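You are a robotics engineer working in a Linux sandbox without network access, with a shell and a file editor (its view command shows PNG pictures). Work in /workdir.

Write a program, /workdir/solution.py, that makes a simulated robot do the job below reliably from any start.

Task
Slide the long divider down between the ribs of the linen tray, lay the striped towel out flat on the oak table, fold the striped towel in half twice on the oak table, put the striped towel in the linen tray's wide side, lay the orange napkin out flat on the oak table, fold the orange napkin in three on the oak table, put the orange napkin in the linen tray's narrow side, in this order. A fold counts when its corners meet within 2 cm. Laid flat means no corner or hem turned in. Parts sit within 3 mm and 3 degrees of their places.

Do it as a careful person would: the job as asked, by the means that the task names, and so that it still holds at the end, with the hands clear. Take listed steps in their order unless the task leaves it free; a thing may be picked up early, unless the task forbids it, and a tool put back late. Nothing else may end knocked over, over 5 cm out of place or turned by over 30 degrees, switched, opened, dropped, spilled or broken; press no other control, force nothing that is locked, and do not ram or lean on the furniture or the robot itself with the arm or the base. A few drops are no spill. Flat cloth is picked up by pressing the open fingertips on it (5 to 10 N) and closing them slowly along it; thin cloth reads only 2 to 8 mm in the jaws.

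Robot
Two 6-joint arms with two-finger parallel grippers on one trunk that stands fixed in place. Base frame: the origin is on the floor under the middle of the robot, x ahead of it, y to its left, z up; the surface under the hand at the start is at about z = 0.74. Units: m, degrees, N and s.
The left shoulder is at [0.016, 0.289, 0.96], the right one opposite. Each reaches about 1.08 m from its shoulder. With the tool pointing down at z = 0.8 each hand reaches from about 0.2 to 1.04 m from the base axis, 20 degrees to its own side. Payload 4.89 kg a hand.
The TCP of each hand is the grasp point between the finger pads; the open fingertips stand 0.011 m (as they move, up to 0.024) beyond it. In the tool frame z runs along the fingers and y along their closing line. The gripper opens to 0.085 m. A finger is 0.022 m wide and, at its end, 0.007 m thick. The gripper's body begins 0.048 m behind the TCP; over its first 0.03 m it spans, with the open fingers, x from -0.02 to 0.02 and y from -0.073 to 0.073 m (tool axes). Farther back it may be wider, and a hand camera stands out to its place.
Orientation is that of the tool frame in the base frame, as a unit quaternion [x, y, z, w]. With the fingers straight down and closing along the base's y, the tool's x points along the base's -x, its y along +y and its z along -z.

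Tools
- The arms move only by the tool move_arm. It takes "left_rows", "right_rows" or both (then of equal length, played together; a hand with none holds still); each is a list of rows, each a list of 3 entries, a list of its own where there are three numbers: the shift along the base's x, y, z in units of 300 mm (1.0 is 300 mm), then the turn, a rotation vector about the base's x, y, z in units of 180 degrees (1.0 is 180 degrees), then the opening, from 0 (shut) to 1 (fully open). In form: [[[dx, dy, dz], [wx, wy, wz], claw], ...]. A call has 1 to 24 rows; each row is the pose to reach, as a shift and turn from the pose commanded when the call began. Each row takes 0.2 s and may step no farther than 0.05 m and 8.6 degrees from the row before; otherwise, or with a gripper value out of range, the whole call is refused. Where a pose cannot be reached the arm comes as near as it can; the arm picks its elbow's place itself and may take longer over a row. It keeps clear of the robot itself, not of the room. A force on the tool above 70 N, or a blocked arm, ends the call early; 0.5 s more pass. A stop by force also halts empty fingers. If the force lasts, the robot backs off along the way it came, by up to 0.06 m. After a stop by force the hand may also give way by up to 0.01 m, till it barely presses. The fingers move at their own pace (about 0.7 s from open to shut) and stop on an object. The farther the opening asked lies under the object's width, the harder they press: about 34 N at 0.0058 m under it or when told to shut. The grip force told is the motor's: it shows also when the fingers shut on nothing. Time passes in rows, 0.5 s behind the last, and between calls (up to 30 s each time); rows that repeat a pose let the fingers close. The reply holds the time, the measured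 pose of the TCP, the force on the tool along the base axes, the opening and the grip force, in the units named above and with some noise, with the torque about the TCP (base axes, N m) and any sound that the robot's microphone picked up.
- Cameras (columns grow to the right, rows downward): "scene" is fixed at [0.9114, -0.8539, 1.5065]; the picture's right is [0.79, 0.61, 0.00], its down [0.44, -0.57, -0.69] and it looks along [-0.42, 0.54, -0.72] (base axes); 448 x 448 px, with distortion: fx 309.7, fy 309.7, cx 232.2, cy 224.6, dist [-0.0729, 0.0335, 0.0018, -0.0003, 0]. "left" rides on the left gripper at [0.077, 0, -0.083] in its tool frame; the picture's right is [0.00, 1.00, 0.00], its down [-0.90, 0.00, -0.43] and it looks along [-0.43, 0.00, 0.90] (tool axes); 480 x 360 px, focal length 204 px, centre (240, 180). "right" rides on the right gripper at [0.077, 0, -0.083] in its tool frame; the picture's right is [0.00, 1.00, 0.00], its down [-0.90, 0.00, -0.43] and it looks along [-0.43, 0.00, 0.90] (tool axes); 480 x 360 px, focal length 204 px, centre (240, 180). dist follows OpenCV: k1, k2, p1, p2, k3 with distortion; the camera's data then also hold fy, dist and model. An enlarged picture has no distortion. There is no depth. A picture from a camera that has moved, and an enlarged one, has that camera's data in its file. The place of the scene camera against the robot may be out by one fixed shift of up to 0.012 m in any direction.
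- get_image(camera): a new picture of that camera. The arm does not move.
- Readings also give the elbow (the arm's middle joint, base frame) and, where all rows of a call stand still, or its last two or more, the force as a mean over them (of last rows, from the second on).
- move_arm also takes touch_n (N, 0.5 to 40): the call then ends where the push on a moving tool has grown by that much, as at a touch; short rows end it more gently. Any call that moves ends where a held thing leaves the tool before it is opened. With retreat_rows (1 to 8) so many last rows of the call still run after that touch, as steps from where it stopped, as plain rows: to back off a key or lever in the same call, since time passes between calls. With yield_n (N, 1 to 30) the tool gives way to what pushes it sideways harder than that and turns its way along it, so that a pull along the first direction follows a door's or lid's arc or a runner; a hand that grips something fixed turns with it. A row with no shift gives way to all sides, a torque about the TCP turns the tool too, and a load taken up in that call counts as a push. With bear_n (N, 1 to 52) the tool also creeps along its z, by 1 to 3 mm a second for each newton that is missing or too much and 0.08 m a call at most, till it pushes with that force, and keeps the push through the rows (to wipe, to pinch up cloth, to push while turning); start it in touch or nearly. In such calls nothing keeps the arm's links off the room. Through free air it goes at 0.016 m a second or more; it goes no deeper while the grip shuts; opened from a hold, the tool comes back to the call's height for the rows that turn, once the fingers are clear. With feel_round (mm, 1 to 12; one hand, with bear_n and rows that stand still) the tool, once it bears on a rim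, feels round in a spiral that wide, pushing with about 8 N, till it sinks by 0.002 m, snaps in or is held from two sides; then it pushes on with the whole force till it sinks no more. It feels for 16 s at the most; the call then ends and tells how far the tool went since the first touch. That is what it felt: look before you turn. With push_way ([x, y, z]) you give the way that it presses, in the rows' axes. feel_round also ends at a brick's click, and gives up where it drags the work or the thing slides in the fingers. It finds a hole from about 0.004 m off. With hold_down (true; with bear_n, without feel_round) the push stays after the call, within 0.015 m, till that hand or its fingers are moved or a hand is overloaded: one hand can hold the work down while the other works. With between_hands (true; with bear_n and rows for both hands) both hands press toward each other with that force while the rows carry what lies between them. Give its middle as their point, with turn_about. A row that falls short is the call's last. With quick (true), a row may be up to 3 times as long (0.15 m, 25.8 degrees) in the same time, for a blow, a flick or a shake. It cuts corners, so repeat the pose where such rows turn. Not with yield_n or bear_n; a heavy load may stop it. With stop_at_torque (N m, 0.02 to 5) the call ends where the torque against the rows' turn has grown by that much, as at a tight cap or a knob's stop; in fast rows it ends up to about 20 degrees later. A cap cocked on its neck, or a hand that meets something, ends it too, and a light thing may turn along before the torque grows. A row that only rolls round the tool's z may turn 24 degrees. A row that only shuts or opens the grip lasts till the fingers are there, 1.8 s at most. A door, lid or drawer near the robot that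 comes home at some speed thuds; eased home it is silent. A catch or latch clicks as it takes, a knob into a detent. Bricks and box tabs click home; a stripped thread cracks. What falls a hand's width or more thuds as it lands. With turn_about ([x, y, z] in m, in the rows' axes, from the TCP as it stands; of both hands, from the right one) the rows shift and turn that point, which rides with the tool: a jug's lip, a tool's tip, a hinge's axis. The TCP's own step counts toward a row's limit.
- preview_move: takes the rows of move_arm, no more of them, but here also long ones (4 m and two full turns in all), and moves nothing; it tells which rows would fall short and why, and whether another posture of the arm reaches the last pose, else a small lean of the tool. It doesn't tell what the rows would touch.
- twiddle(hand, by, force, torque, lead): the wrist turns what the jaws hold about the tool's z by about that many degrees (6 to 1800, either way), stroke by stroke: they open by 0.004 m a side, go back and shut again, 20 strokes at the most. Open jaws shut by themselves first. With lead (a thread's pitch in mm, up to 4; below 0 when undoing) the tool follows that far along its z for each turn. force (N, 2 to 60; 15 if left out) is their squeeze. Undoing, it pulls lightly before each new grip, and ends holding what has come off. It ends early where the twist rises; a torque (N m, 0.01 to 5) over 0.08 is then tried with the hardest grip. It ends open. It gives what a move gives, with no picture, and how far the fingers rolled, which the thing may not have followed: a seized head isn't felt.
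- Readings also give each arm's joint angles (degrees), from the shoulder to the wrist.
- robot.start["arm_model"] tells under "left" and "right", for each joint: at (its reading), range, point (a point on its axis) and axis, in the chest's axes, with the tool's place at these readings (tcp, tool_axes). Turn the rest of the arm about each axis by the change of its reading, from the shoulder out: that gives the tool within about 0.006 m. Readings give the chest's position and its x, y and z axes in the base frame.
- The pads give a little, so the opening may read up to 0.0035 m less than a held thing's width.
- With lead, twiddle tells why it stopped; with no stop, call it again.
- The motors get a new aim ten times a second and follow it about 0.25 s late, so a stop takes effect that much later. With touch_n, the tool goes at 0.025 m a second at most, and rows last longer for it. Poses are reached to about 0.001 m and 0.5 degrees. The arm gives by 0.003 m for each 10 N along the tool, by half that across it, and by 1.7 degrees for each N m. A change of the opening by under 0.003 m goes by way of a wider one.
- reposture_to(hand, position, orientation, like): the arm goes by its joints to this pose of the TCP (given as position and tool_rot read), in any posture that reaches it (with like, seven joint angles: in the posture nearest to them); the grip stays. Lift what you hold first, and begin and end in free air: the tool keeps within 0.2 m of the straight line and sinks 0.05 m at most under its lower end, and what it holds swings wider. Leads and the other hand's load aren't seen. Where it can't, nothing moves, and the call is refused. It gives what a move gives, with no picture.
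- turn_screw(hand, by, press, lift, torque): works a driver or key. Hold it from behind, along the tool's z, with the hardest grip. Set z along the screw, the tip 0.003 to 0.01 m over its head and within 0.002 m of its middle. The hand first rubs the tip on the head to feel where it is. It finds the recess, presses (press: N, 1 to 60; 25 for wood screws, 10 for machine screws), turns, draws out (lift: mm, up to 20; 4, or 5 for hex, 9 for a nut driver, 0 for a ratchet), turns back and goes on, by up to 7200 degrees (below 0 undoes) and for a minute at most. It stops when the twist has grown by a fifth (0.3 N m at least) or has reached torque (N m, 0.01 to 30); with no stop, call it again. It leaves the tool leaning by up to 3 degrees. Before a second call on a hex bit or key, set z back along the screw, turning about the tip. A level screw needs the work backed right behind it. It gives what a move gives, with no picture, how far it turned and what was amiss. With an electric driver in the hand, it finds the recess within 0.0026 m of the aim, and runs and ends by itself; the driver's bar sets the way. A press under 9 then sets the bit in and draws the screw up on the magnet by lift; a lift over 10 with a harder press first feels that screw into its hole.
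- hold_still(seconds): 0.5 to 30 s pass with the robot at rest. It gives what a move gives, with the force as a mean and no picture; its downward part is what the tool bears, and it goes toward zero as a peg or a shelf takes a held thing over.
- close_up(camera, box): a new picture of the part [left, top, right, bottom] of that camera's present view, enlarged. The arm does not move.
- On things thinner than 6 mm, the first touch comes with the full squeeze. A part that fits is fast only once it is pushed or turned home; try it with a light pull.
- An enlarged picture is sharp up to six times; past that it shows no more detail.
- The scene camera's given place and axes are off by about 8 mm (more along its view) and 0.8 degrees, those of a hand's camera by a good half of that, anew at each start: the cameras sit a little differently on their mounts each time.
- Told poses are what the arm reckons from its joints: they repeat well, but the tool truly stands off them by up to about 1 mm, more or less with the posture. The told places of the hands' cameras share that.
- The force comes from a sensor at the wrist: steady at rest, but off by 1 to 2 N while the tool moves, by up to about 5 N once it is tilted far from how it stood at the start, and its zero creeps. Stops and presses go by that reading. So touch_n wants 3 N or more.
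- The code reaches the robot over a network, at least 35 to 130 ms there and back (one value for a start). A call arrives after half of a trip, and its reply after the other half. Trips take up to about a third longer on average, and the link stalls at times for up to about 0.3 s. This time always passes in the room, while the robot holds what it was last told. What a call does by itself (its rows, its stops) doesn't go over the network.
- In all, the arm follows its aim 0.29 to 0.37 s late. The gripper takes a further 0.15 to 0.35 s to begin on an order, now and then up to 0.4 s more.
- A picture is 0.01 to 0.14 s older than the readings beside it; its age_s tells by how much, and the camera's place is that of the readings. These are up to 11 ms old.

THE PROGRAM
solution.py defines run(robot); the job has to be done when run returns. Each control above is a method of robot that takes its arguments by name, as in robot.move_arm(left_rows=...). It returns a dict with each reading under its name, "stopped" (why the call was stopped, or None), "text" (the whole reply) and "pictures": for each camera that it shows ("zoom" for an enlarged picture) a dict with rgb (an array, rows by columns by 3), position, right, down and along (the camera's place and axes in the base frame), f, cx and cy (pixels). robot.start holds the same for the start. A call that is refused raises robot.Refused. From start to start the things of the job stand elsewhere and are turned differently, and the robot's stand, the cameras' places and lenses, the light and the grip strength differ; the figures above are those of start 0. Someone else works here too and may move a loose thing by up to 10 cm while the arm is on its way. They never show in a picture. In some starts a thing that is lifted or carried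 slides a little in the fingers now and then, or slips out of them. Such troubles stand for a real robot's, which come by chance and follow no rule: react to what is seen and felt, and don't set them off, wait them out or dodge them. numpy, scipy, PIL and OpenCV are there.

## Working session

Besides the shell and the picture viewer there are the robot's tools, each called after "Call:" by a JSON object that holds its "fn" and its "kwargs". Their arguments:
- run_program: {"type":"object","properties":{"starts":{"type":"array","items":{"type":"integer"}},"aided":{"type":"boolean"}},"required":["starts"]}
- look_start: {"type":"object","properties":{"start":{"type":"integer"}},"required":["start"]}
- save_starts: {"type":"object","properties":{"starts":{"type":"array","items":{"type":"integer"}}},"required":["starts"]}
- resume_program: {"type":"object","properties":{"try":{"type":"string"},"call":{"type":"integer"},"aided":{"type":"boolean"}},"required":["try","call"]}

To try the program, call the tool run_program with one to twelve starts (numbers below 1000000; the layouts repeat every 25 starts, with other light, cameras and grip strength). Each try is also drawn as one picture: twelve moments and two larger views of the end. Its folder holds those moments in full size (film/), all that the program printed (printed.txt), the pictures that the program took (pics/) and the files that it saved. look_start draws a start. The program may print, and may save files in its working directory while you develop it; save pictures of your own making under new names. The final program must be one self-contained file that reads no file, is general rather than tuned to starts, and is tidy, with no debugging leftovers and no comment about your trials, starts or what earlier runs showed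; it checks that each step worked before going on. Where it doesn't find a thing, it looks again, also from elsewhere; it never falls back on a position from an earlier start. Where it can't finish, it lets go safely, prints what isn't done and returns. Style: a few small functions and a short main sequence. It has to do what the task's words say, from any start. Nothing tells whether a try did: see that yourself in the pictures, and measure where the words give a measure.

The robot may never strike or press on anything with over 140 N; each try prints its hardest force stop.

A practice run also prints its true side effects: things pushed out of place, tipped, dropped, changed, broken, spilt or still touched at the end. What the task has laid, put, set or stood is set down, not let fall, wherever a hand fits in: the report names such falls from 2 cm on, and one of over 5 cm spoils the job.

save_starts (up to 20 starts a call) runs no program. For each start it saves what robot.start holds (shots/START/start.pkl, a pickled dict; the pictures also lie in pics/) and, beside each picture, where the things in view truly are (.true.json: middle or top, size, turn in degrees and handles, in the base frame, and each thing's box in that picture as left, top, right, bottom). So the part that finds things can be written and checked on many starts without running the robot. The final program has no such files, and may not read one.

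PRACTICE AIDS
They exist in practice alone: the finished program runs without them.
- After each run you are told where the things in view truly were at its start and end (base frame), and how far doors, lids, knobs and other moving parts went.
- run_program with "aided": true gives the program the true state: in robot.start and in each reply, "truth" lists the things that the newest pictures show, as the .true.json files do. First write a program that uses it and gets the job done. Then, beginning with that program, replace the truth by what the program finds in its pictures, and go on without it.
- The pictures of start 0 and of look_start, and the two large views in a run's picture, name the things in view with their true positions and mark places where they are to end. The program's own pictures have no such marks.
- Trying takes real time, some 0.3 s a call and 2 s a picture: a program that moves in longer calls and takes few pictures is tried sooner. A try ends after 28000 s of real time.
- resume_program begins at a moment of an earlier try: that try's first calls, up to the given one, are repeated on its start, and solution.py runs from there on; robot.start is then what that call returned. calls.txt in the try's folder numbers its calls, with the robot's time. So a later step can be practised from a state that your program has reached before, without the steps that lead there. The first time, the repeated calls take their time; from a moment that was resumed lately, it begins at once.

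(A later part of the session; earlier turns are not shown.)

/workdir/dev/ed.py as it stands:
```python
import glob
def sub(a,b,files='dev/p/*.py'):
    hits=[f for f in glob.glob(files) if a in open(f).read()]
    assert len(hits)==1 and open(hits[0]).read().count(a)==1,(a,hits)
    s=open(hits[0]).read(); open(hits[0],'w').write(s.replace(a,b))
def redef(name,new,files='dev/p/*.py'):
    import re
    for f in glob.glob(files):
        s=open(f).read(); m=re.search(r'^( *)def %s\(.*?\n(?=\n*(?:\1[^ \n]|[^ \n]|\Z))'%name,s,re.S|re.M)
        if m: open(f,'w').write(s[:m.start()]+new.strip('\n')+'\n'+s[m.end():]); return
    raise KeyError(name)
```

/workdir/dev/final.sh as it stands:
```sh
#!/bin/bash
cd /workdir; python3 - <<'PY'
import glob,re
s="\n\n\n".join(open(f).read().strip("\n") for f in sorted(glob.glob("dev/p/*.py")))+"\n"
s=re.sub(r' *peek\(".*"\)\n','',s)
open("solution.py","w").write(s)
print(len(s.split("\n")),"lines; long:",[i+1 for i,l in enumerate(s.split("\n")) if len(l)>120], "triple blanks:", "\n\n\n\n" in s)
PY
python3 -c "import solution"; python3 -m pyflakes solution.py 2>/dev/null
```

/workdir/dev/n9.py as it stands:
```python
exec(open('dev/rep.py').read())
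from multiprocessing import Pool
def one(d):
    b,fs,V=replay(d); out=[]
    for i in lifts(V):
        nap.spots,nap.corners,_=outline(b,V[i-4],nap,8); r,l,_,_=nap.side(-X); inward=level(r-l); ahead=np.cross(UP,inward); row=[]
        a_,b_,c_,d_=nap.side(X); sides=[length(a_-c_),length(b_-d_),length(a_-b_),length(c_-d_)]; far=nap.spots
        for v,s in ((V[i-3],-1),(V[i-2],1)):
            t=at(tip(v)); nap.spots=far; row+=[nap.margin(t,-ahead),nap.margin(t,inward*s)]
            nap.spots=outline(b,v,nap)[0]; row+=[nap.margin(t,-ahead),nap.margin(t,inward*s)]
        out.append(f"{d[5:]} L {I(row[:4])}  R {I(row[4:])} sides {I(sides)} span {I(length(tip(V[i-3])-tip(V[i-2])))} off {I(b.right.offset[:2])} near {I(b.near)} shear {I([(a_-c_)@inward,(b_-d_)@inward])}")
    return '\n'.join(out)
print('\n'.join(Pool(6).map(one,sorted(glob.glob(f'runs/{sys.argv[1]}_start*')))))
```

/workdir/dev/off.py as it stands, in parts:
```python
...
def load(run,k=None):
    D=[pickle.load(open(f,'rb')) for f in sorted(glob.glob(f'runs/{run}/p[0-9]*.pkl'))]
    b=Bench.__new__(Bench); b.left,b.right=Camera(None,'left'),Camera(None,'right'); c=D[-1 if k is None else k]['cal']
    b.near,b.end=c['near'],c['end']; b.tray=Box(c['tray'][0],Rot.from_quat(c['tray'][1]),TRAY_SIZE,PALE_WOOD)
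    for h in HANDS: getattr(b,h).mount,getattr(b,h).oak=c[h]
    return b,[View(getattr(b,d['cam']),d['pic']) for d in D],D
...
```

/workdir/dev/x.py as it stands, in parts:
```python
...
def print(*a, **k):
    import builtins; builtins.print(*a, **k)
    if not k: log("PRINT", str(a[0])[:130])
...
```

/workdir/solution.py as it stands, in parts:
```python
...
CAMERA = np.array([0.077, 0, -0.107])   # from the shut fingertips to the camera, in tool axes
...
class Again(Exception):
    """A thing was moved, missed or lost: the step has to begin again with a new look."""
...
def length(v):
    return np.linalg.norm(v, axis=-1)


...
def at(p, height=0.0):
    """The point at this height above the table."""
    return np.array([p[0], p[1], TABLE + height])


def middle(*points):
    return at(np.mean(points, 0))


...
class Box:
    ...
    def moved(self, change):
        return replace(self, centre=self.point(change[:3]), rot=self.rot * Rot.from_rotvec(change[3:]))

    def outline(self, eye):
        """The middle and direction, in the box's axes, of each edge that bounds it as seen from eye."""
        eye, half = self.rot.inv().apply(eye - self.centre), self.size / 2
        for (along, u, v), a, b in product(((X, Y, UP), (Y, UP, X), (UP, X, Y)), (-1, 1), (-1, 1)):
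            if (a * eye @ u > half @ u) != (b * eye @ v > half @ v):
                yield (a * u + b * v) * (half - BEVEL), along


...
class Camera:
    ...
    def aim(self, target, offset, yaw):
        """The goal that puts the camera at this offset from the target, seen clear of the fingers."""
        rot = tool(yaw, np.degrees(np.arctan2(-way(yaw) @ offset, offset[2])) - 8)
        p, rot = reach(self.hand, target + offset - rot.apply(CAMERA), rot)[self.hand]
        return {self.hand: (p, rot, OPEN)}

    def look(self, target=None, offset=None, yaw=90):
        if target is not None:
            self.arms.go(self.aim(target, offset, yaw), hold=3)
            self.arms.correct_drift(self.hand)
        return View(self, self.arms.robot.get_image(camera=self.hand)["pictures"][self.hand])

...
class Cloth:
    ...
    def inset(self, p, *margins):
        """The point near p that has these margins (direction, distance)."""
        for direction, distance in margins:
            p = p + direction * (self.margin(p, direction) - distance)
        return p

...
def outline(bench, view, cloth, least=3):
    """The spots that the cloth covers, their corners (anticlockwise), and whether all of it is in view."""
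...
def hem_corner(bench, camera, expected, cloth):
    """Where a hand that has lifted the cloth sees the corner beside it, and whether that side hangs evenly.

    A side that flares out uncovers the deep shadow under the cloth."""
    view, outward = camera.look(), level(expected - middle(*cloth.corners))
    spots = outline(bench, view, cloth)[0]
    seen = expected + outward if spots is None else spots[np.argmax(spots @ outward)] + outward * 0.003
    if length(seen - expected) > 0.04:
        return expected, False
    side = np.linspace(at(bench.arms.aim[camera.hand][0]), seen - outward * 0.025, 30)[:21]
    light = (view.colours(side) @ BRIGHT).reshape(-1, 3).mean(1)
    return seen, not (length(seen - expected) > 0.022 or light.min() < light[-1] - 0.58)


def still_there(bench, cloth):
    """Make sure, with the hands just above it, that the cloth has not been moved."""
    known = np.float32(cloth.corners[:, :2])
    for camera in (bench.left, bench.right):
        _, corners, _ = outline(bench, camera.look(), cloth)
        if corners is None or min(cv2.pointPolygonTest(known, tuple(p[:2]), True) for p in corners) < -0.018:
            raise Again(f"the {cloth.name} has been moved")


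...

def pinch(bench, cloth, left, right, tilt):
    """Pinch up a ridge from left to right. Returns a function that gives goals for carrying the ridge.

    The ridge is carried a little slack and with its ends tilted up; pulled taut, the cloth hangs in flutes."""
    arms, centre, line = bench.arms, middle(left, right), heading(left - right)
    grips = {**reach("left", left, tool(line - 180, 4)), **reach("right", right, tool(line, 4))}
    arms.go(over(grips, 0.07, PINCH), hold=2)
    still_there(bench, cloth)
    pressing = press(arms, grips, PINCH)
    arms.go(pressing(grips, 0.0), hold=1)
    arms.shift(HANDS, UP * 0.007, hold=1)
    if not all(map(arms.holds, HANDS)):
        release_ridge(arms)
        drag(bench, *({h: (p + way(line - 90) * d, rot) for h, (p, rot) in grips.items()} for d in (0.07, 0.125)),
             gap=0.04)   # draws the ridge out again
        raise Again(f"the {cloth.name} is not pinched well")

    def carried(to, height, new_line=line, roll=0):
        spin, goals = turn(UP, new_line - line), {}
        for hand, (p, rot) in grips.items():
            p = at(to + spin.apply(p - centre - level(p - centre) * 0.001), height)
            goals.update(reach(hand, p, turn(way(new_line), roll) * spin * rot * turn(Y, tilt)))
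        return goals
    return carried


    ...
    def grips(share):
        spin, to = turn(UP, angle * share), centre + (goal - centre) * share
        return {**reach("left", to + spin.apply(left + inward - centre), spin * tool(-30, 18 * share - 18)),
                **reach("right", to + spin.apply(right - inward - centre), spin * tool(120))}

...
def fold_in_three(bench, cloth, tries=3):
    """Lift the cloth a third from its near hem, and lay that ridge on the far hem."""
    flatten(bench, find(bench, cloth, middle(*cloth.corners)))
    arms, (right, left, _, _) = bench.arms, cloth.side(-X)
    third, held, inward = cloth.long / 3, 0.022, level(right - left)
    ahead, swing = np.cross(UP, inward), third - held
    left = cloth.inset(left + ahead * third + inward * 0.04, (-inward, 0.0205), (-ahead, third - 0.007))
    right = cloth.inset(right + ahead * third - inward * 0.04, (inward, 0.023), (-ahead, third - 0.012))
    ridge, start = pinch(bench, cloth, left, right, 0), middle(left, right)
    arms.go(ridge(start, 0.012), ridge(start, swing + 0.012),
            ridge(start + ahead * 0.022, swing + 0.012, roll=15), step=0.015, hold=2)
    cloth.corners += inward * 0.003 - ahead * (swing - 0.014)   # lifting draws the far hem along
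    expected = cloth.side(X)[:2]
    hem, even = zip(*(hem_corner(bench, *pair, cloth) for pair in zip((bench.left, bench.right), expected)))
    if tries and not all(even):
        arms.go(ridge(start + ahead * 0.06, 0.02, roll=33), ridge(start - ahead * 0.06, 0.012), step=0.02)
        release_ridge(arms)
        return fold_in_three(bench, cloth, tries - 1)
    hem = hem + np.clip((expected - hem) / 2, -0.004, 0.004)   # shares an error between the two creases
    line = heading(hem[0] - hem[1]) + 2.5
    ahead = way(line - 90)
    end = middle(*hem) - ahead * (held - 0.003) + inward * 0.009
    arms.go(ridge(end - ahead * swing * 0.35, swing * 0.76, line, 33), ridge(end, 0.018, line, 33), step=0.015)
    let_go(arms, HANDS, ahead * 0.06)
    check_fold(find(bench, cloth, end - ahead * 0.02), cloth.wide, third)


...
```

```bash
cd /workdir; cat dev/rep.py; timeout 250 python3 dev/n9.py 078; cat dev/p/3_scene.py
```

```text
# replay the survey of an unaided try from its pictures
import glob,json,sys,os,pickle
exec("\n".join(open(f).read() for f in sorted(glob.glob('dev/p/*.py'))))
def pic(f):
    c=json.load(open(f[:-4]+'.json')); c['rgb']=cv2.imread(f)[...,::-1]; return c
class Fake:
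    Refused=KeyError
    def __init__(s,fs):
        s.fs=[f for f in fs if '/000_' not in f]; s.i=0
        s.start={'text':'','stopped':None,**{h+k:v for h in HANDS for k,v in (('_position',[.5,0,1]),('_tool_rot',[0,1,0,0]),('_gripper_width',.08))}}
    def move_arm(s,**k): return s.start
    def get_image(s,camera): s.i+=1; assert camera in s.fs[s.i-1],s.fs[s.i-1]; return {'pictures':{camera:pic(s.fs[s.i-1])}}
    def close_up(s,camera,box): return s.get_image('zoom')
def replay(d):
    fs=sorted(glob.glob(d+'/pics/*.png')); b=Bench(Fake(fs)); cache='/tmp/rep_'+d.split('/')[-1]+'.pkl'
    if not os.path.exists(cache):
        survey(b); pickle.dump((b.near,b.end,b.tray,[(c.mount,c.offset,c.oak) for c in (b.left,b.right)]),open(cache,'wb'))
    b.near,b.end,b.tray,cs=pickle.load(open(cache,'rb'))
    for c,x in zip((b.left,b.right),cs): c.mount,c.offset,c.oak=x
    fs=[f for f in fs if 'left' in f or 'right' in f]
    return b,fs,[View(b.left if 'left' in f else b.right,pic(f)) for f in fs]
def lifts(V): return [i for i in range(3,len(V)) if all(V[j].place[2]<0.99 for j in range(i-3,i+1)) and V[i].camera.hand=='right']
def tip(v):
    a=v.axes; return v.place-0.077*unit(-0.9*a[1]-0.43*a[2])+0.107*unit(-0.43*a[1]+0.9*a[2])
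I=lambda a:' '.join('%4d'%round(1000*x) for x in np.ravel(a))
nap=Cloth("orange napkin", orange, 0.275, 0.268)
078_start70 L   85   19   86   21  R   77   24   78   26 sides  270  280  274  268 span  225 off    1   -1 near  192 shear   -2    4
078_start71 L   85   22   84   24  R   80   23   81   25 sides  272  281  274  266 span  226 off   -2   -2 near  241 shear    6   14
078_start71 L   84   22   84   23  R   79   22   81   24 sides  274  280  274  266 span  225 off   -2   -2 near  241 shear    4   12
078_start71 L   84   21   83   23  R   80   23   82   26 sides  274  278  276  270 span  226 off   -2   -2 near  241 shear    4   10
078_start72 L   85   19   83   19  R   79   23   80   25 sides  276  276  270  268 span  228 off    2    1 near  192 shear   14   16
078_start73 L   82   18   80   20  R   79   22   78   23 sides  274  276  272  266 span  228 off    1   -1 near  191 shear    2    8
078_start74 L   84   22   83   22  R   80   20   81   21 sides  274  278  272  266 span  230 off   -1    2 near  190 shear    8   14
078_start75 L   85   21   85   23  R   79   24   79   25 sides  270  277  272  260 span  224 off    1   -1 near  194 shear    1   13
078_start76 L   82   20   81   21  R   79   22   80   24 sides  272  280  270  262 span  228 off   -1    2 near  240 shear    0    7
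078_start77 L   82   21   81   21  R   79   22   79   23 sides  272  278  274  264 span  229 off   -2    1 near  239 shear    4   14
078_start77 L   82   21   80   21  R   78   22   78   22 sides  276  280  272  266 span  229 off   -2    1 near  239 shear    6   12
078_start77 L   81   20   79   19  R   80   21   80   20 sides  272  278  278  268 span  229 off   -2    1 near  239 shear    4   14
078_start78 L   85   18   85   20  R   78   22   78   22 sides  274  280  272  268 span  230 off    1    1 near  243 shear    8   12
078_start79 L   84   21   86   23  R   81   24   80   26 sides  270  283  274  262 span  224 off    0   -1 near  342 shear   -2    9
078_start80 L   84   19   85   19  R   80   22   80   24 sides  280  276  270  270 span  230 off   -1    1 near  192 shear   20   20
078_start81 L   83   22   82   24  R   79   24   79   26 sides  272  282  274  266 span  224 off   -1   -2 near  292 shear    0    8
# ---------------------------------------------------------------- table and tray

ON_TABLE, IN_ITS_PLANE, ANY_WAY = (0, 1, 5), (0, 2, 4), range(6)   # the ways a box may move in a fit
BESIDE_TRAY = (-0.03, -0.31, 0.33)


class Bench:
    """The robot's arms and cameras, and what they have found of the table and the tray."""

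    def __init__(self, robot):
        self.arms = Arms(robot)
        self.left, self.right = (Camera(self.arms, hand) for hand in HANDS)
        self.near = self.end = self.tray = None   # x of the table's near edge, y of its left end

    def table(self, step, height=0.0, margin=0.0):
        """A grid over the table, this far in from its edges."""
        low = np.array([self.near, self.end - TABLE_SIZE[1]])
        return grid(low + margin, low + TABLE_SIZE - margin, step, height)

    def place(self, back, aside=0.0):
        """A point on the free part of the table, right of the tray, this far from the near edge."""
        return at([self.near + back, self.end - 0.815 + aside])

    def park(self, hand):
        """Take a hand out of the other's way."""
        lane = self.place(0)[1]
        y, yaw = (lane + 0.46, -45) if hand == "left" else (min(lane - 0.4, -0.5), 45)
        if length(self.arms.aim[hand][0] - at([0.5, y], 0.23)) > 0.01:
            self.arms.go({hand: (at([0.5, y], 0.23), tool(yaw))})

    def watch(self):
        """Take a view of the whole tray from its side with the right camera."""
        return self.right.look(self.tray.centre, BESIDE_TRAY, 90)


def find_table(bench, views):
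    """Find the near and left edges, where the yellow of the oak gives way to the floor."""
    points = grid([0.1, 0.1], [0.75, 1.0], 0.002)
    rgb = np.exp(mosaic(views, points) + bench.left.oak)
    yellow, edges = cv2.GaussianBlur(np.maximum(rgb @ [0.3, 1, -1.3], 0), (3, 3), 2), []
    for axis, inward in ((0, 1), (1, -1)):
        inner, outer = (np.roll(yellow, sign * inward * 3, axis) for sign in (-1, 1))
        rise = np.nansum(inner - outer, 1 - axis)
        peak = 10 + np.argmax(np.nansum((inner - outer) / (outer + 40), 1 - axis)[10:-10])
        around = slice(peak - 7, peak + 8)
        weights = np.maximum(rise[around] - rise[peak] / 4, 1e-6)
        edges.append(np.average(points.take(0, 1 - axis)[around, axis], weights=weights))
    bench.near, bench.end = edges[0] + MOULDING, edges[1] - MOULDING


def learn_oak(bench, views):
    colours = mosaic(views, bench.table(0.01)[2:15]).reshape(-1, 3)
    views[0].camera.oak += np.nan_to_num(average(colours))


def spot_tray(bench, views):
    points = bench.table(0.005, TRAY_SIZE[2])
    colours = mosaic(views, points)
    pale = np.clip(colours @ HUE, 0, 0.15) * (colours @ GREY < 0.45)
    _, centre, yaw = best_rectangle(points, pale, TRAY_SIZE[:2], range(-39, 40, 3))
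    tray = Box(at(centre, TRAY_SIZE[2] / 2), turn(UP, yaw), TRAY_SIZE, PALE_WOOD)
    return fit(tray, views, ON_TABLE, (0.025, 0.012))[0]


def rim_views(view, tray):
    corners = np.array(list(product((-0.43, 0.43), (-0.46, 0.46), [0.1]))) * TRAY_SIZE
    return view.camera.close_ups(view, tray.point(corners))


def calibrate(camera, tray, free, poses):
    """Find the error of a camera's mount from the way the tray's rim looks in several poses."""
    whole, close = [], []
    for offset, yaw in poses:
        whole.append(camera.look(tray.centre, offset, yaw))
        close += rim_views(whole[-1], tray)
    tray, _ = fit(tray, whole, free, (0.018, 0.005), [camera])
    tray, share = fit(tray, close, free, (0.003, 0.0012), [camera])
    if share < 0.6:
        camera.mount = np.zeros(6)
        raise Again("the tray is not seen clearly")
    return tray, whole


def survey(bench):
    """Find the table and the tray, and calibrate both cameras."""
    bench.arms.go({"right": (at([0.5, -0.45], 0.35), tool())})
    wide = [bench.left.look(at([0.55, y]), [0, 0, 0.52], -90) for y in (0.15, 0.42, 0.7)]
    find_table(bench, wide)
    learn_oak(bench, wide)
    poses = ([-0.15, 0.05, 0.46], -90), ([0, 0.05, 0.44], -90), ([-0.07, -0.05, 0.44], 90)
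    bench.tray, _ = calibrate(bench.left, spot_tray(bench, wide), ON_TABLE, poses)
    find_table(bench, wide)
    bench.arms.shift(["left"], Y * 0.25)
    seen, views = calibrate(bench.right, bench.tray, ON_TABLE, (([-0.12, -0.1, 0.44], -90), (BESIDE_TRAY, 90)))
    bench.right.offset += bench.tray.centre - seen.centre
    learn_oak(bench, views)
```

```bash
cd /workdir; python3 - <<'E'
import pickle,glob,numpy as np
from scipy.spatial.transform import Rotation as R
for f in sorted(glob.glob('shots/*/start.pkl'))[:12]:
    s=pickle.load(open(f,'rb')); row=[]
    for h in('left','right'):
        r=R.from_quat(s[h+'_tool_rot']); p=s['pictures'][h]
        row+=list(r.inv().apply(np.array(p['position'])-s[h+'_position'])*1000)+list(r.inv().apply(p['along'])*100)
    print(f,np.round(row,1))
E
```

```text
shots/0/start.pkl [ 76.8   0.8 -82.9 -43.1   0.   90.2  77.5  -0.1 -83.2 -43.    0.1  90.3]
shots/1/start.pkl [ 77.4   1.4 -83.2 -42.9   0.1  90.3  77.7  -0.4 -83.4 -43.    0.2  90.3]
shots/10/start.pkl [ 75.9  -0.9 -83.2 -43.    0.1  90.3  76.3   0.5 -83.5 -43.1   0.1  90.2]
shots/11/start.pkl [ 76.3   0.7 -83.2 -43.    0.1  90.3  77.6   0.6 -83.4 -43.    0.1  90.3]
shots/12/start.pkl [ 76.6  -1.1 -83.3 -43.   -0.2  90.3  75.9   0.4 -83.4 -42.9  -0.2  90.3]
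shots/13/start.pkl [ 77.5   1.3 -82.9 -43.2  -0.   90.2  77.8  -0.7 -83.5 -43.1   0.1  90.2]
shots/14/start.pkl [ 75.4  -0.3 -83.4 -43.   -0.2  90.3  76.7   1.1 -83.5 -43.   -0.   90.3]
shots/15/start.pkl [ 78.1  -0.4 -83.  -43.2  -0.2  90.2  76.2  -0.7 -83.6 -43.1  -0.1  90.2]
shots/16/start.pkl [ 75.6  -0.5 -83.  -43.   -0.   90.3  76.2   0.8 -83.6 -42.9   0.1  90.3]
shots/17/start.pkl [ 75.2   0.1 -83.5 -43.1   0.1  90.3  77.4   0.8 -83.5 -43.1  -0.   90.3]
shots/18/start.pkl [ 76.    1.3 -83.1 -43.    0.   90.3  77.6   0.5 -83.5 -43.    0.1  90.3]
shots/19/start.pkl [ 79.4   1.2 -82.4 -43.1   0.   90.2  77.7  -0.6 -83.7 -43.1   0.   90.2]
```

```bash
cd /workdir; python3 - <<'E'
exec(open('dev/ed.py').read())
redef('still_there','''
def seen_close(bench, camera, cloth):
    """The cloth in the reckoning of a hand that stands just above it; it must not have been moved."""
    view, known = camera.look(), np.float32(cloth.corners[:, :2])
    spots, corners, _ = outline(bench, view, cloth)
    if corners is None or min(cv2.pointPolygonTest(known, tuple(p[:2]), True) for p in corners) < -0.018:
        raise Again(f"the {cloth.name} has been moved")
    tips, rot, _ = bench.arms.aim[camera.hand]
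    return replace(cloth, spots=spots + at(tips + rot.apply(CAMERA)) - at(view.place))
''')
sub('def pinch(bench, cloth, left, right, tilt):','def pinch(bench, cloth, left, right, tilt, margins=((), ())):')
sub('''    The ridge is carried a little slack and with its ends tilted up; pulled taut, the cloth hangs in flutes."""''',
'''    Each hand corrects its aim from close by to keep the margins given for it. The ridge is carried a little
    slack and with its ends tilted up; pulled taut, the cloth hangs in flutes."""''')
sub('''    still_there(bench, cloth)
''','''    for camera, kept in zip((bench.left, bench.right), margins):
        p, rot = grips[camera.hand]
        error = seen_close(bench, camera, cloth).inset(p, *kept) - p
        grips[camera.hand] = (p + np.clip(error, -0.005, 0.005), rot)
''')
sub('''    left = cloth.inset(left + ahead * third + inward * 0.04, (-inward, 0.0205), (-ahead, third - 0.007))
    right = cloth.inset(right + ahead * third - inward * 0.04, (inward, 0.023), (-ahead, third - 0.012))
    ridge, start = pinch(bench, cloth, left, right, 0), middle(left, right)
''','''    to_hem = [(-ahead, third - 0.007)], [(-ahead, third - 0.0105)]
    left = cloth.inset(left + ahead * third + inward * 0.04, (-inward, 0.0205), *to_hem[0])
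    right = cloth.inset(right + ahead * third - inward * 0.04, (inward, 0.023), *to_hem[1])
    ridge, start = pinch(bench, cloth, left, right, 0, to_hem), middle(left, right)
''')
sub('length(seen - expected) > 0.022','length(seen - expected) > 0.0135')
E
bash dev/final.sh; grep -n "still_there" solution.py; cp solution.py dev/sol080.py
```

```text
1147 lines; long: [] triple blanks: False
```

Call:
{"fn": "run_program", "kwargs": {"starts": [82,83,84,85,86,87,88,89,90,91,92,93]}}

```text
start 82: the program ran to its end; ended at 650 s after 366 calls; force stops 0; side effects: none; picture: runs/081_start82/film.png
truly, at the start (base frame, m): linen tray middle [0.711, 0.226, 0.762], turned -96.0 degrees; long divider middle [0.727, 0.478, 0.777], turned 3.0 degrees; striped towel middle [0.834, -0.368, 0.745], its own corners [[0.759, -0.225, 0.741], [0.748, -0.507, 0.741], [0.95, -0.51, 0.741], [0.929, -0.224, 0.741]], 48% lying open; oak table top [0.68, 0.07, 0.74], turned -90.0 degrees; linen tray's wide side top [0.719, 0.296, 0.745], turned -96.0 degrees; orange napkin middle [0.842, -0.115, 0.744], its own corners [[0.716, -0.165, 0.741], [0.973, -0.13, 0.741], [0.955, -0.004, 0.741], [0.702, -0.075, 0.741]], 52% lying open; linen tray's narrow side top [0.7, 0.125, 0.745], turned -96.0 degrees; divider stand middle [0.727, 0.478, 0.755], turned 3.0 degrees
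truly, at the end (base frame, m): linen tray middle [0.71, 0.227, 0.762], turned -96.0 degrees; long divider middle [0.708, 0.197, 0.77], turned -6.0 degrees; striped towel middle [0.711, 0.303, 0.749], its own corners [[0.611, 0.381, 0.753], [0.615, 0.379, 0.749], [0.601, 0.374, 0.747], [0.607, 0.377, 0.746]], 28% lying open; oak table top [0.68, 0.07, 0.74], turned -90.0 degrees; linen tray's wide side top [0.718, 0.298, 0.745], turned -96.0 degrees; orange napkin middle [0.707, 0.122, 0.749], its own corners [[0.561, 0.108, 0.763], [0.825, 0.055, 0.747], [0.852, 0.156, 0.746], [0.574, 0.179, 0.746]], 38% lying open; linen tray's narrow side top [0.699, 0.127, 0.745], turned -96.0 degrees; teal t-shirt middle [0.489, -0.709, 0.773], its own corners (two of the hem, then the upper outer ends) [[0.534, -0.703, 0.743], [0.493, -0.696, 0.741], [0.442, -0.636, 0.741], [0.508, -0.811, 0.741]], the middle of its top edge [0.435, -0.723, 0.747], 21% lying open; folded yellow t-shirt middle [0.765, -0.704, 0.771], turned -89.0 degrees; folded yellow t-shirt middle [0.775, -0.7, 0.75], turned -91.0 degrees
The job is done.

start 83: the program ran to its end; ended at 665 s after 362 calls; force stops 0; side effects: none; picture: runs/081_start83/film.png
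truly, at the start (base frame, m): linen tray middle [0.687, 0.227, 0.762], turned -91.0 degrees; long divider middle [0.716, 0.472, 0.777], turned 5.0 degrees; striped towel middle [0.834, -0.377, 0.745], its own corners [[0.768, -0.229, 0.741], [0.738, -0.511, 0.741], [0.938, -0.527, 0.741], [0.939, -0.241, 0.741]], 48% lying open; oak table top [0.63, 0.07, 0.74], turned -90.0 degrees; linen tray's wide side top [0.688, 0.298, 0.745], turned -91.0 degrees; orange napkin middle [0.799, -0.108, 0.744], its own corners [[0.672, -0.161, 0.741], [0.93, -0.124, 0.741], [0.912, 0.003, 0.741], [0.659, -0.069, 0.741]], 52% lying open; linen tray's narrow side top [0.686, 0.126, 0.745], turned -91.0 degrees; divider stand middle [0.716, 0.472, 0.755], turned 5.0 degrees
truly, at the end (base frame, m): linen tray middle [0.687, 0.227, 0.762], turned -91.0 degrees; long divider middle [0.687, 0.197, 0.77], turned -1.0 degrees; striped towel middle [0.673, 0.3, 0.749], its own corners [[0.565, 0.369, 0.752], [0.567, 0.366, 0.75], [0.56, 0.36, 0.747], [0.565, 0.364, 0.746]], 27% lying open; oak table top [0.63, 0.07, 0.74], turned -90.0 degrees; linen tray's wide side top [0.689, 0.298, 0.745], turned -91.0 degrees; orange napkin middle [0.691, 0.125, 0.748], its own corners [[0.551, 0.09, 0.767], [0.818, 0.086, 0.762], [0.835, 0.165, 0.746], [0.558, 0.178, 0.746]], 38% lying open; linen tray's narrow side top [0.686, 0.126, 0.745], turned -91.0 degrees; teal t-shirt middle [0.439, -0.709, 0.773], its own corners (two of the hem, then the upper outer ends) [[0.484, -0.703, 0.743], [0.443, -0.697, 0.741], [0.392, -0.637, 0.741], [0.458, -0.811, 0.741]], the middle of its top edge [0.385, -0.723, 0.747], 21% lying open; folded yellow t-shirt middle [0.715, -0.705, 0.771], turned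 -89.0 degrees; folded yellow t-shirt middle [0.725, -0.701, 0.75], turned -91.0 degrees
The job is done.

start 84: the program ran to its end; ended at 753 s after 448 calls; force stops 0; side effects: none; picture: runs/081_start84/film.png
truly, at the start (base frame, m): linen tray middle [0.712, 0.38, 0.762], turned -92.0 degrees; long divider middle [0.732, 0.618, 0.777], turned 0.0 degrees; striped towel middle [0.886, -0.227, 0.745], its own corners [[0.815, -0.082, 0.741], [0.799, -0.368, 0.741], [1.001, -0.37, 0.741], [0.983, -0.084, 0.741]], 49% lying open; oak table top [0.68, 0.22, 0.74], turned -90.0 degrees; linen tray's wide side top [0.715, 0.451, 0.745], turned -92.0 degrees; orange napkin middle [0.83, 0.066, 0.747], its own corners [[0.714, -0.011, 0.742], [0.962, 0.057, 0.741], [0.935, 0.179, 0.741], [0.689, 0.085, 0.741]], 46% lying open; linen tray's narrow side top [0.708, 0.279, 0.745], turned -92.0 degrees; divider stand middle [0.732, 0.618, 0.755], turned 0.0 degrees
truly, at the end (base frame, m): linen tray middle [0.716, 0.384, 0.762], turned -92.0 degrees; long divider middle [0.715, 0.353, 0.77], turned -2.0 degrees; striped towel middle [0.711, 0.46, 0.749], its own corners [[0.602, 0.521, 0.752], [0.608, 0.524, 0.75], [0.595, 0.522, 0.747], [0.6, 0.524, 0.746]], 28% lying open; oak table top [0.68, 0.22, 0.74], turned -90.0 degrees; linen tray's wide side top [0.718, 0.455, 0.745], turned -92.0 degrees; orange napkin middle [0.72, 0.283, 0.748], its own corners [[0.579, 0.242, 0.764], [0.849, 0.246, 0.763], [0.865, 0.325, 0.746], [0.586, 0.336, 0.746]], 37% lying open; linen tray's narrow side top [0.713, 0.283, 0.745], turned -92.0 degrees; teal t-shirt middle [0.489, -0.559, 0.773], its own corners (two of the hem, then the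 upper outer ends) [[0.534, -0.553, 0.743], [0.493, -0.547, 0.741], [0.442, -0.487, 0.741], [0.508, -0.661, 0.741]], the middle of its top edge [0.435, -0.573, 0.747], 21% lying open; folded yellow t-shirt middle [0.765, -0.555, 0.771], turned -89.0 degrees; folded yellow t-shirt middle [0.775, -0.551, 0.75], turned -91.0 degrees
The job is done.

start 85: the program ran to its end; ended at 710 s after 392 calls; force stops 0; side effects: none; picture: runs/081_start85/film.png
truly, at the start (base frame, m): linen tray middle [0.605, 0.229, 0.762], turned -92.0 degrees; long divider middle [0.629, 0.494, 0.777], turned -3.0 degrees; striped towel middle [0.77, -0.379, 0.745], its own corners [[0.682, -0.243, 0.741], [0.695, -0.527, 0.741], [0.897, -0.511, 0.741], [0.852, -0.228, 0.741]], 48% lying open; oak table top [0.58, 0.07, 0.74], turned -90.0 degrees; linen tray's wide side top [0.607, 0.3, 0.745], turned -92.0 degrees; orange napkin middle [0.71, -0.126, 0.744], its own corners [[0.579, -0.168, 0.741], [0.84, -0.152, 0.741], [0.831, -0.024, 0.741], [0.573, -0.076, 0.741]], 52% lying open; linen tray's narrow side top [0.602, 0.128, 0.745], turned -92.0 degrees; divider stand middle [0.629, 0.494, 0.755], turned -3.0 degrees
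truly, at the end (base frame, m): linen tray middle [0.605, 0.23, 0.762], turned -92.0 degrees; long divider middle [0.605, 0.2, 0.77], turned -2.0 degrees; striped towel middle [0.598, 0.304, 0.749], its own corners [[0.492, 0.371, 0.754], [0.494, 0.37, 0.749], [0.486, 0.368, 0.747], [0.489, 0.37, 0.746]], 27% lying open; oak table top [0.58, 0.07, 0.74], turned -90.0 degrees; linen tray's wide side top [0.607, 0.301, 0.745], turned -92.0 degrees; orange napkin middle [0.608, 0.135, 0.748], its own corners [[0.468, 0.096, 0.76], [0.738, 0.096, 0.757], [0.755, 0.165, 0.746], [0.478, 0.19, 0.746]], 38% lying open; linen tray's narrow side top [0.603, 0.129, 0.745], turned -92.0 degrees; teal t-shirt middle [0.389, -0.709, 0.773], its own corners (two of the hem, then the upper outer ends) [[0.434, -0.703, 0.743], [0.393, -0.696, 0.741], [0.342, -0.636, 0.741], [0.408, -0.811, 0.741]], the middle of its top edge [0.335, -0.723, 0.747], 21% lying open; folded yellow t-shirt middle [0.665, -0.704, 0.771], turned -89.0 degrees; folded yellow t-shirt middle [0.675, -0.7, 0.75], turned -91.0 degrees
The job is done.

start 86: the program ran to its end; ended at 719 s after 427 calls; force stops 0; side effects: none; picture: runs/081_start86/film.png
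truly, at the start (base frame, m): linen tray middle [0.593, 0.337, 0.762], turned -91.0 degrees; long divider middle [0.626, 0.596, 0.777], turned 2.0 degrees; striped towel middle [0.777, -0.282, 0.745], its own corners [[0.708, -0.136, 0.741], [0.687, -0.421, 0.741], [0.89, -0.427, 0.741], [0.875, -0.141, 0.741]], 48% lying open; oak table top [0.58, 0.17, 0.74], turned -90.0 degrees; linen tray's wide side top [0.594, 0.408, 0.745], turned -91.0 degrees; orange napkin middle [0.724, -0.026, 0.744], its own corners [[0.587, -0.043, 0.741], [0.846, -0.077, 0.741], [0.861, 0.052, 0.741], [0.599, 0.048, 0.741]], 52% lying open; linen tray's narrow side top [0.59, 0.236, 0.745], turned -91.0 degrees; divider stand middle [0.626, 0.596, 0.755], turned 2.0 degrees
truly, at the end (base frame, m): linen tray middle [0.593, 0.34, 0.762], turned -91.0 degrees; long divider middle [0.593, 0.309, 0.77], turned -1.0 degrees; striped towel middle [0.575, 0.419, 0.75], its own corners [[0.467, 0.484, 0.752], [0.472, 0.484, 0.75], [0.464, 0.482, 0.747], [0.468, 0.483, 0.746]], 27% lying open; oak table top [0.58, 0.17, 0.74], turned -90.0 degrees; linen tray's wide side top [0.594, 0.411, 0.745], turned -91.0 degrees; orange napkin middle [0.598, 0.239, 0.749], its own corners [[0.456, 0.205, 0.767], [0.73, 0.201, 0.761], [0.743, 0.277, 0.746], [0.464, 0.286, 0.746]], 37% lying open; linen tray's narrow side top [0.591, 0.239, 0.745], turned -91.0 degrees; teal t-shirt middle [0.389, -0.609, 0.773], its own corners (two of the hem, then the upper outer ends) [[0.434, -0.603, 0.743], [0.393, -0.597, 0.741], [0.342, -0.537, 0.741], [0.408, -0.711, 0.741]], the middle of its top edge [0.335, -0.623, 0.747], 21% lying open; folded yellow t-shirt middle [0.665, -0.605, 0.771], turned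 -89.0 degrees; folded yellow t-shirt middle [0.675, -0.601, 0.75], turned -91.0 degrees
Trying again: the divider slipped out of the fingers.
The job is done.

start 87: the program ran to its end; ended at 607 s after 354 calls; force stops 0; side effects: none; picture: runs/081_start87/film.png
truly, at the start (base frame, m): linen tray middle [0.663, 0.286, 0.762], turned -87.0 degrees; long divider middle [0.693, 0.541, 0.777], turned 6.0 degrees; striped towel middle [0.83, -0.32, 0.745], its own corners [[0.751, -0.178, 0.741], [0.747, -0.463, 0.741], [0.947, -0.46, 0.741], [0.922, -0.175, 0.741]], 49% lying open; oak table top [0.63, 0.12, 0.74], turned -90.0 degrees; linen tray's wide side top [0.659, 0.357, 0.745], turned -87.0 degrees; orange napkin middle [0.867, -0.046, 0.747], its own corners [[0.732, -0.075, 0.741], [0.987, -0.104, 0.741], [1.004, 0.028, 0.741], [0.741, 0.023, 0.741]], 46% lying open; linen tray's narrow side top [0.668, 0.185, 0.745], turned -87.0 degrees; divider stand middle [0.693, 0.541, 0.755], turned 6.0 degrees
truly, at the end (base frame, m): linen tray middle [0.663, 0.287, 0.762], turned -87.0 degrees; long divider middle [0.664, 0.256, 0.77], turned 3.0 degrees; striped towel middle [0.651, 0.354, 0.749], its own corners [[0.54, 0.412, 0.754], [0.542, 0.413, 0.749], [0.536, 0.413, 0.747], [0.539, 0.415, 0.746]], 27% lying open; oak table top [0.63, 0.12, 0.74], turned -90.0 degrees; linen tray's wide side top [0.659, 0.358, 0.745], turned -87.0 degrees; orange napkin middle [0.679, 0.179, 0.748], its own corners [[0.542, 0.138, 0.766], [0.811, 0.135, 0.747], [0.815, 0.238, 0.746], [0.537, 0.217, 0.746]], 40% lying open; linen tray's narrow side top [0.668, 0.186, 0.745], turned -87.0 degrees; teal t-shirt middle [0.439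, -0.659, 0.773], its own corners (two of the hem, then the upper outer ends) [[0.484, -0.653, 0.743], [0.443, -0.647, 0.741], [0.392, -0.587, 0.741], [0.458, -0.761, 0.741]], the middle of its top edge [0.385, -0.673, 0.747], 21% lying open; folded yellow t-shirt middle [0.715, -0.655, 0.771], turned -89.0 degrees; folded yellow t-shirt middle [0.725, -0.651, 0.75], turned -91.0 degrees
The job is done.

start 88: the program ran to its end; ended at 667 s after 376 calls; force stops 0; side effects: none; picture: runs/081_start88/film.png
truly, at the start (base frame, m): linen tray middle [0.689, 0.194, 0.762], turned -90.0 degrees; long divider middle [0.675, 0.433, 0.777], turned 3.0 degrees; striped towel middle [0.827, -0.424, 0.745], its own corners [[0.757, -0.278, 0.741], [0.736, -0.561, 0.741], [0.937, -0.571, 0.741], [0.927, -0.284, 0.741]], 49% lying open; oak table top [0.63, 0.02, 0.74], turned -90.0 degrees; linen tray's wide side top [0.689, 0.265, 0.745], turned -90.0 degrees; orange napkin middle [0.853, -0.177, 0.744], its own corners [[0.72, -0.208, 0.741], [0.981, -0.213, 0.741], [0.981, -0.084, 0.741], [0.721, -0.118, 0.741]], 52% lying open; linen tray's narrow side top [0.688, 0.093, 0.745], turned -90.0 degrees
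truly, at the end (base frame, m): linen tray middle [0.689, 0.195, 0.762], turned -90.0 degrees; long divider middle [0.689, 0.165, 0.77], turned 0.0 degrees; striped towel middle [0.678, 0.268, 0.749], its own corners [[0.569, 0.332, 0.753], [0.572, 0.33, 0.75], [0.564, 0.325, 0.747], [0.568, 0.329, 0.746]], 27% lying open; oak table top [0.63, 0.02, 0.74], turned -90.0 degrees; linen tray's wide side top [0.689, 0.266, 0.745], turned -90.0 degrees; orange napkin middle [0.695, 0.094, 0.748], its own corners [[0.557, 0.058, 0.769], [0.824, 0.053, 0.76], [0.841, 0.13, 0.746], [0.562, 0.147, 0.746]], 37% lying open; linen tray's narrow side top [0.688, 0.094, 0.745], turned -90.0 degrees; teal t-shirt middle [0.439, -0.759, 0.773], its own corners (two of the hem, then the upper outer ends) [[0.484, -0.753, 0.743], [0.443, -0.747, 0.741], [0.392, -0.687, 0.741], [0.458, -0.861, 0.741]], the middle of its top edge [0.385, -0.773, 0.747], 21% lying open; folded yellow t-shirt middle [0.715, -0.755, 0.771], turned -89.0 degrees; folded yellow t-shirt middle [0.725, -0.751, 0.75], turned -91.0 degrees
The job is done.

start 89: the program ran to its end; ended at 669 s after 390 calls; force stops 0; side effects: none; picture: runs/081_start89/film.png
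truly, at the start (base frame, m): linen tray middle [0.704, 0.284, 0.762], turned -87.0 degrees; long divider middle [0.755, 0.558, 0.777], turned -4.0 degrees; striped towel middle [0.879, -0.327, 0.745], its own corners [[0.797, -0.188, 0.741], [0.8, -0.471, 0.741], [1.002, -0.462, 0.741], [0.966, -0.179, 0.741]], 48% lying open; oak table top [0.68, 0.12, 0.74], turned -90.0 degrees; linen tray's wide side top [0.7, 0.355, 0.745], turned -87.0 degrees; orange napkin middle [0.869, -0.046, 0.744], its own corners [[0.745, -0.105, 0.741], [1.001, -0.054, 0.741], [0.974, 0.072, 0.741], [0.726, -0.015, 0.741]], 52% lying open; linen tray's narrow side top [0.709, 0.183, 0.745], turned -87.0 degrees
truly, at the end (base frame, m): linen tray middle [0.704, 0.284, 0.762], turned -87.0 degrees; long divider middle [0.705, 0.254, 0.77], turned 3.0 degrees; striped towel middle [0.687, 0.358, 0.749], its own corners [[0.576, 0.42, 0.752], [0.577, 0.419, 0.75], [0.571, 0.413, 0.747], [0.575, 0.416, 0.746]], 28% lying open; oak table top [0.68, 0.12, 0.74], turned -90.0 degrees; linen tray's wide side top [0.7, 0.355, 0.745], turned -87.0 degrees; orange napkin middle [0.717, 0.18, 0.748], its own corners [[0.573, 0.146, 0.755], [0.844, 0.134, 0.747], [0.851, 0.241, 0.746], [0.574, 0.208, 0.746]], 39% lying open; linen tray's narrow side top [0.709, 0.183, 0.745], turned -87.0 degrees; teal t-shirt middle [0.489, -0.659, 0.773], its own corners (two of the hem, then the upper outer ends) [[0.534, -0.653, 0.743], [0.493, -0.647, 0.741], [0.442, -0.587, 0.741], [0.508, -0.761, 0.741]], the middle of its top edge [0.435, -0.673, 0.747], 21% lying open; folded yellow t-shirt middle [0.765, -0.655, 0.771], turned -89.0 degrees; folded yellow t-shirt middle [0.775, -0.651, 0.75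], turned -91.0 degrees
The job is done.

start 90: the program ran to its end; ended at 653 s after 387 calls; force stops 0; side effects: none; picture: runs/081_start90/film.png
truly, at the start (base frame, m): linen tray middle [0.715, 0.288, 0.762], turned -93.0 degrees; long divider middle [0.733, 0.567, 0.777], turned 6.0 degrees; striped towel middle [0.849, -0.331, 0.745], its own corners [[0.78, -0.185, 0.741], [0.757, -0.467, 0.741], [0.959, -0.478, 0.741], [0.95, -0.192, 0.741]], 49% lying open; oak table top [0.68, 0.12, 0.74], turned -90.0 degrees; linen tray's wide side top [0.718, 0.359, 0.745], turned -93.0 degrees; orange napkin middle [0.835, -0.08, 0.744], its own corners [[0.707, -0.131, 0.741], [0.967, -0.097, 0.741], [0.949, 0.03, 0.741], [0.695, -0.039, 0.741]], 52% lying open; linen tray's narrow side top [0.71, 0.187, 0.745], turned -93.0 degrees; divider stand middle [0.733, 0.567, 0.755], turned 6.0 degrees
truly, at the end (base frame, m): linen tray middle [0.713, 0.287, 0.762], turned -93.0 degrees; long divider middle [0.712, 0.257, 0.77], turned -2.0 degrees; striped towel middle [0.709, 0.364, 0.75], its own corners [[0.6, 0.425, 0.752], [0.606, 0.43, 0.749], [0.591, 0.424, 0.747], [0.596, 0.426, 0.746]], 26% lying open; oak table top [0.68, 0.12, 0.74], turned -90.0 degrees; linen tray's wide side top [0.717, 0.358, 0.745], turned -93.0 degrees; orange napkin middle [0.716, 0.182, 0.748], its own corners [[0.573, 0.149, 0.766], [0.844, 0.144, 0.76], [0.862, 0.219, 0.746], [0.583, 0.234, 0.746]], 38% lying open; linen tray's narrow side top [0.709, 0.186, 0.745], turned -93.0 degrees; teal t-shirt middle [0.489, -0.659, 0.773], its own corners (two of the hem, then the upper outer ends) [[0.534, -0.653, 0.743], [0.493, -0.647, 0.741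], [0.442, -0.587, 0.741], [0.508, -0.761, 0.741]], the middle of its top edge [0.435, -0.673, 0.747], 21% lying open; folded yellow t-shirt middle [0.765, -0.655, 0.771], turned -89.0 degrees; folded yellow t-shirt middle [0.775, -0.651, 0.75], turned -91.0 degrees
Trying again: the divider slipped out of the fingers.
The job is done.

start 91: the program ran to its end; ended at 687 s after 409 calls; force stops 0; side effects: none; picture: runs/081_start91/film.png
truly, at the start (base frame, m): linen tray middle [0.608, 0.237, 0.762], turned -93.0 degrees; long divider middle [0.651, 0.505, 0.777], turned 7.0 degrees; striped towel middle [0.689, -0.384, 0.745], its own corners [[0.619, -0.238, 0.741], [0.597, -0.521, 0.741], [0.799, -0.53, 0.741], [0.79, -0.245, 0.741]], 48% lying open; oak table top [0.58, 0.07, 0.74], turned -90.0 degrees; linen tray's wide side top [0.611, 0.308, 0.745], turned -93.0 degrees; orange napkin middle [0.72, -0.139, 0.744], its own corners [[0.59, -0.184, 0.741], [0.851, -0.162, 0.741], [0.839, -0.035, 0.741], [0.583, -0.091, 0.741]], 52% lying open; linen tray's narrow side top [0.604, 0.136, 0.745], turned -93.0 degrees; divider stand middle [0.651, 0.505, 0.755], turned 7.0 degrees
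truly, at the end (base frame, m): linen tray middle [0.608, 0.238, 0.762], turned -93.0 degrees; long divider middle [0.606, 0.208, 0.77], turned -3.0 degrees; striped towel middle [0.598, 0.309, 0.749], its own corners [[0.493, 0.379, 0.751], [0.495, 0.378, 0.749], [0.489, 0.377, 0.747], [0.493, 0.38, 0.746]], 27% lying open; oak table top [0.58, 0.07, 0.74], turned -90.0 degrees; linen tray's wide side top [0.611, 0.309, 0.745], turned -93.0 degrees; orange napkin middle [0.61, 0.131, 0.748], its own corners [[0.466, 0.105, 0.759], [0.739, 0.069, 0.75], [0.753, 0.172, 0.746], [0.475, 0.182, 0.746]], 37% lying open; linen tray's narrow side top [0.603, 0.137, 0.745], turned -93.0 degrees; teal t-shirt middle [0.389, -0.709, 0.773], its own corners (two of the hem, then the upper outer ends) [[0.434, -0.703, 0.743], [0.393, -0.697, 0.741], [0.342, -0.637, 0.741], [0.408, -0.811, 0.741]], the middle of its top edge [0.335, -0.723, 0.747], 21% lying open; folded yellow t-shirt middle [0.665, -0.705, 0.771], turned -89.0 degrees; folded yellow t-shirt middle [0.675, -0.701, 0.75], turned -91.0 degrees
The job is done.

start 92: the program ran to its end; ended at 661 s after 400 calls; force stops 0; side effects: none; picture: runs/081_start92/film.png
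truly, at the start (base frame, m): linen tray middle [0.67, 0.183, 0.762], turned -89.0 degrees; long divider middle [0.7, 0.442, 0.777], turned 4.0 degrees; striped towel middle [0.834, -0.421, 0.745], its own corners [[0.764, -0.274, 0.741], [0.741, -0.557, 0.741], [0.942, -0.567, 0.741], [0.934, -0.281, 0.741]], 48% lying open; oak table top [0.63, 0.02, 0.74], turned -90.0 degrees; linen tray's wide side top [0.669, 0.254, 0.745], turned -89.0 degrees; orange napkin middle [0.839, -0.152, 0.744], its own corners [[0.71, -0.199, 0.741], [0.969, -0.174, 0.741], [0.956, -0.045, 0.741], [0.7, -0.106, 0.741]], 53% lying open; linen tray's narrow side top [0.671, 0.082, 0.745], turned -89.0 degrees
truly, at the end (base frame, m): linen tray middle [0.668, 0.183, 0.762], turned -89.0 degrees; long divider middle [0.668, 0.152, 0.77], turned 1.0 degrees; striped towel middle [0.65, 0.253, 0.749], its own corners [[0.542, 0.324, 0.754], [0.543, 0.324, 0.747], [0.541, 0.312, 0.748], [0.544, 0.312, 0.746]], 27% lying open; oak table top [0.63, 0.02, 0.74], turned -90.0 degrees; linen tray's wide side top [0.668, 0.254, 0.745], turned -89.0 degrees; orange napkin middle [0.677, 0.071, 0.748], its own corners [[0.533, 0.041, 0.759], [0.805, 0.022, 0.747], [0.817, 0.125, 0.746], [0.538, 0.112, 0.746]], 38% lying open; linen tray's narrow side top [0.67, 0.082, 0.745], turned -89.0 degrees; teal t-shirt middle [0.439, -0.759, 0.773], its own corners (two of the hem, then the upper outer ends) [[0.484, -0.753, 0.743], [0.443, -0.746, 0.741], [0.392, -0.686, 0.741], [0.458, -0.861, 0.741]], the middle of its top edge [0.385, -0.773, 0.747], 21% lying open; folded yellow t-shirt middle [0.715, -0.754, 0.771], turned -89.0 degrees; folded yellow t-shirt middle [0.725, -0.75, 0.75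], turned -91.0 degrees
The job is done.

start 93: the program ran to its end; ended at 640 s after 364 calls; force stops 0; side effects: none; picture: runs/081_start93/film.png
truly, at the start (base frame, m): linen tray middle [0.676, 0.291, 0.762], turned -90.0 degrees; long divider middle [0.683, 0.549, 0.777], turned 8.0 degrees; striped towel middle [0.85, -0.319, 0.745], its own corners [[0.779, -0.174, 0.741], [0.76, -0.457, 0.741], [0.961, -0.465, 0.741], [0.949, -0.179, 0.741]], 48% lying open; oak table top [0.63, 0.12, 0.74], turned -90.0 degrees; linen tray's wide side top [0.677, 0.362, 0.745], turned -90.0 degrees; orange napkin middle [0.82, -0.038, 0.744], its own corners [[0.682, -0.043, 0.741], [0.938, -0.099, 0.741], [0.964, 0.027, 0.741], [0.702, 0.046, 0.741]], 52% lying open; linen tray's narrow side top [0.675, 0.19, 0.745], turned -90.0 degrees; divider stand middle [0.683, 0.549, 0.755], turned 8.0 degrees
truly, at the end (base frame, m): linen tray middle [0.675, 0.29, 0.762], turned -90.0 degrees; long divider middle [0.674, 0.26, 0.77], turned 0.0 degrees; striped towel middle [0.661, 0.359, 0.749], its own corners [[0.551, 0.428, 0.752], [0.553, 0.425, 0.748], [0.55, 0.42, 0.747], [0.555, 0.422, 0.746]], 28% lying open; oak table top [0.63, 0.12, 0.74], turned -90.0 degrees; linen tray's wide side top [0.675, 0.361, 0.745], turned -90.0 degrees; orange napkin middle [0.682, 0.182, 0.748], its own corners [[0.537, 0.151, 0.761], [0.807, 0.132, 0.747], [0.821, 0.237, 0.746], [0.543, 0.223, 0.746]], 38% lying open; linen tray's narrow side top [0.674, 0.189, 0.745], turned -90.0 degrees; teal t-shirt middle [0.439, -0.659, 0.773], its own corners (two of the hem, then the upper outer ends) [[0.484, -0.653, 0.743], [0.443, -0.647, 0.741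], [0.392, -0.587, 0.741], [0.458, -0.761, 0.741]], the middle of its top edge [0.385, -0.673, 0.747], 21% lying open; folded yellow t-shirt middle [0.715, -0.655, 0.771], turned -89.0 degrees; folded yellow t-shirt middle [0.725, -0.651, 0.75], turned -91.0 degrees
The job is done.
```

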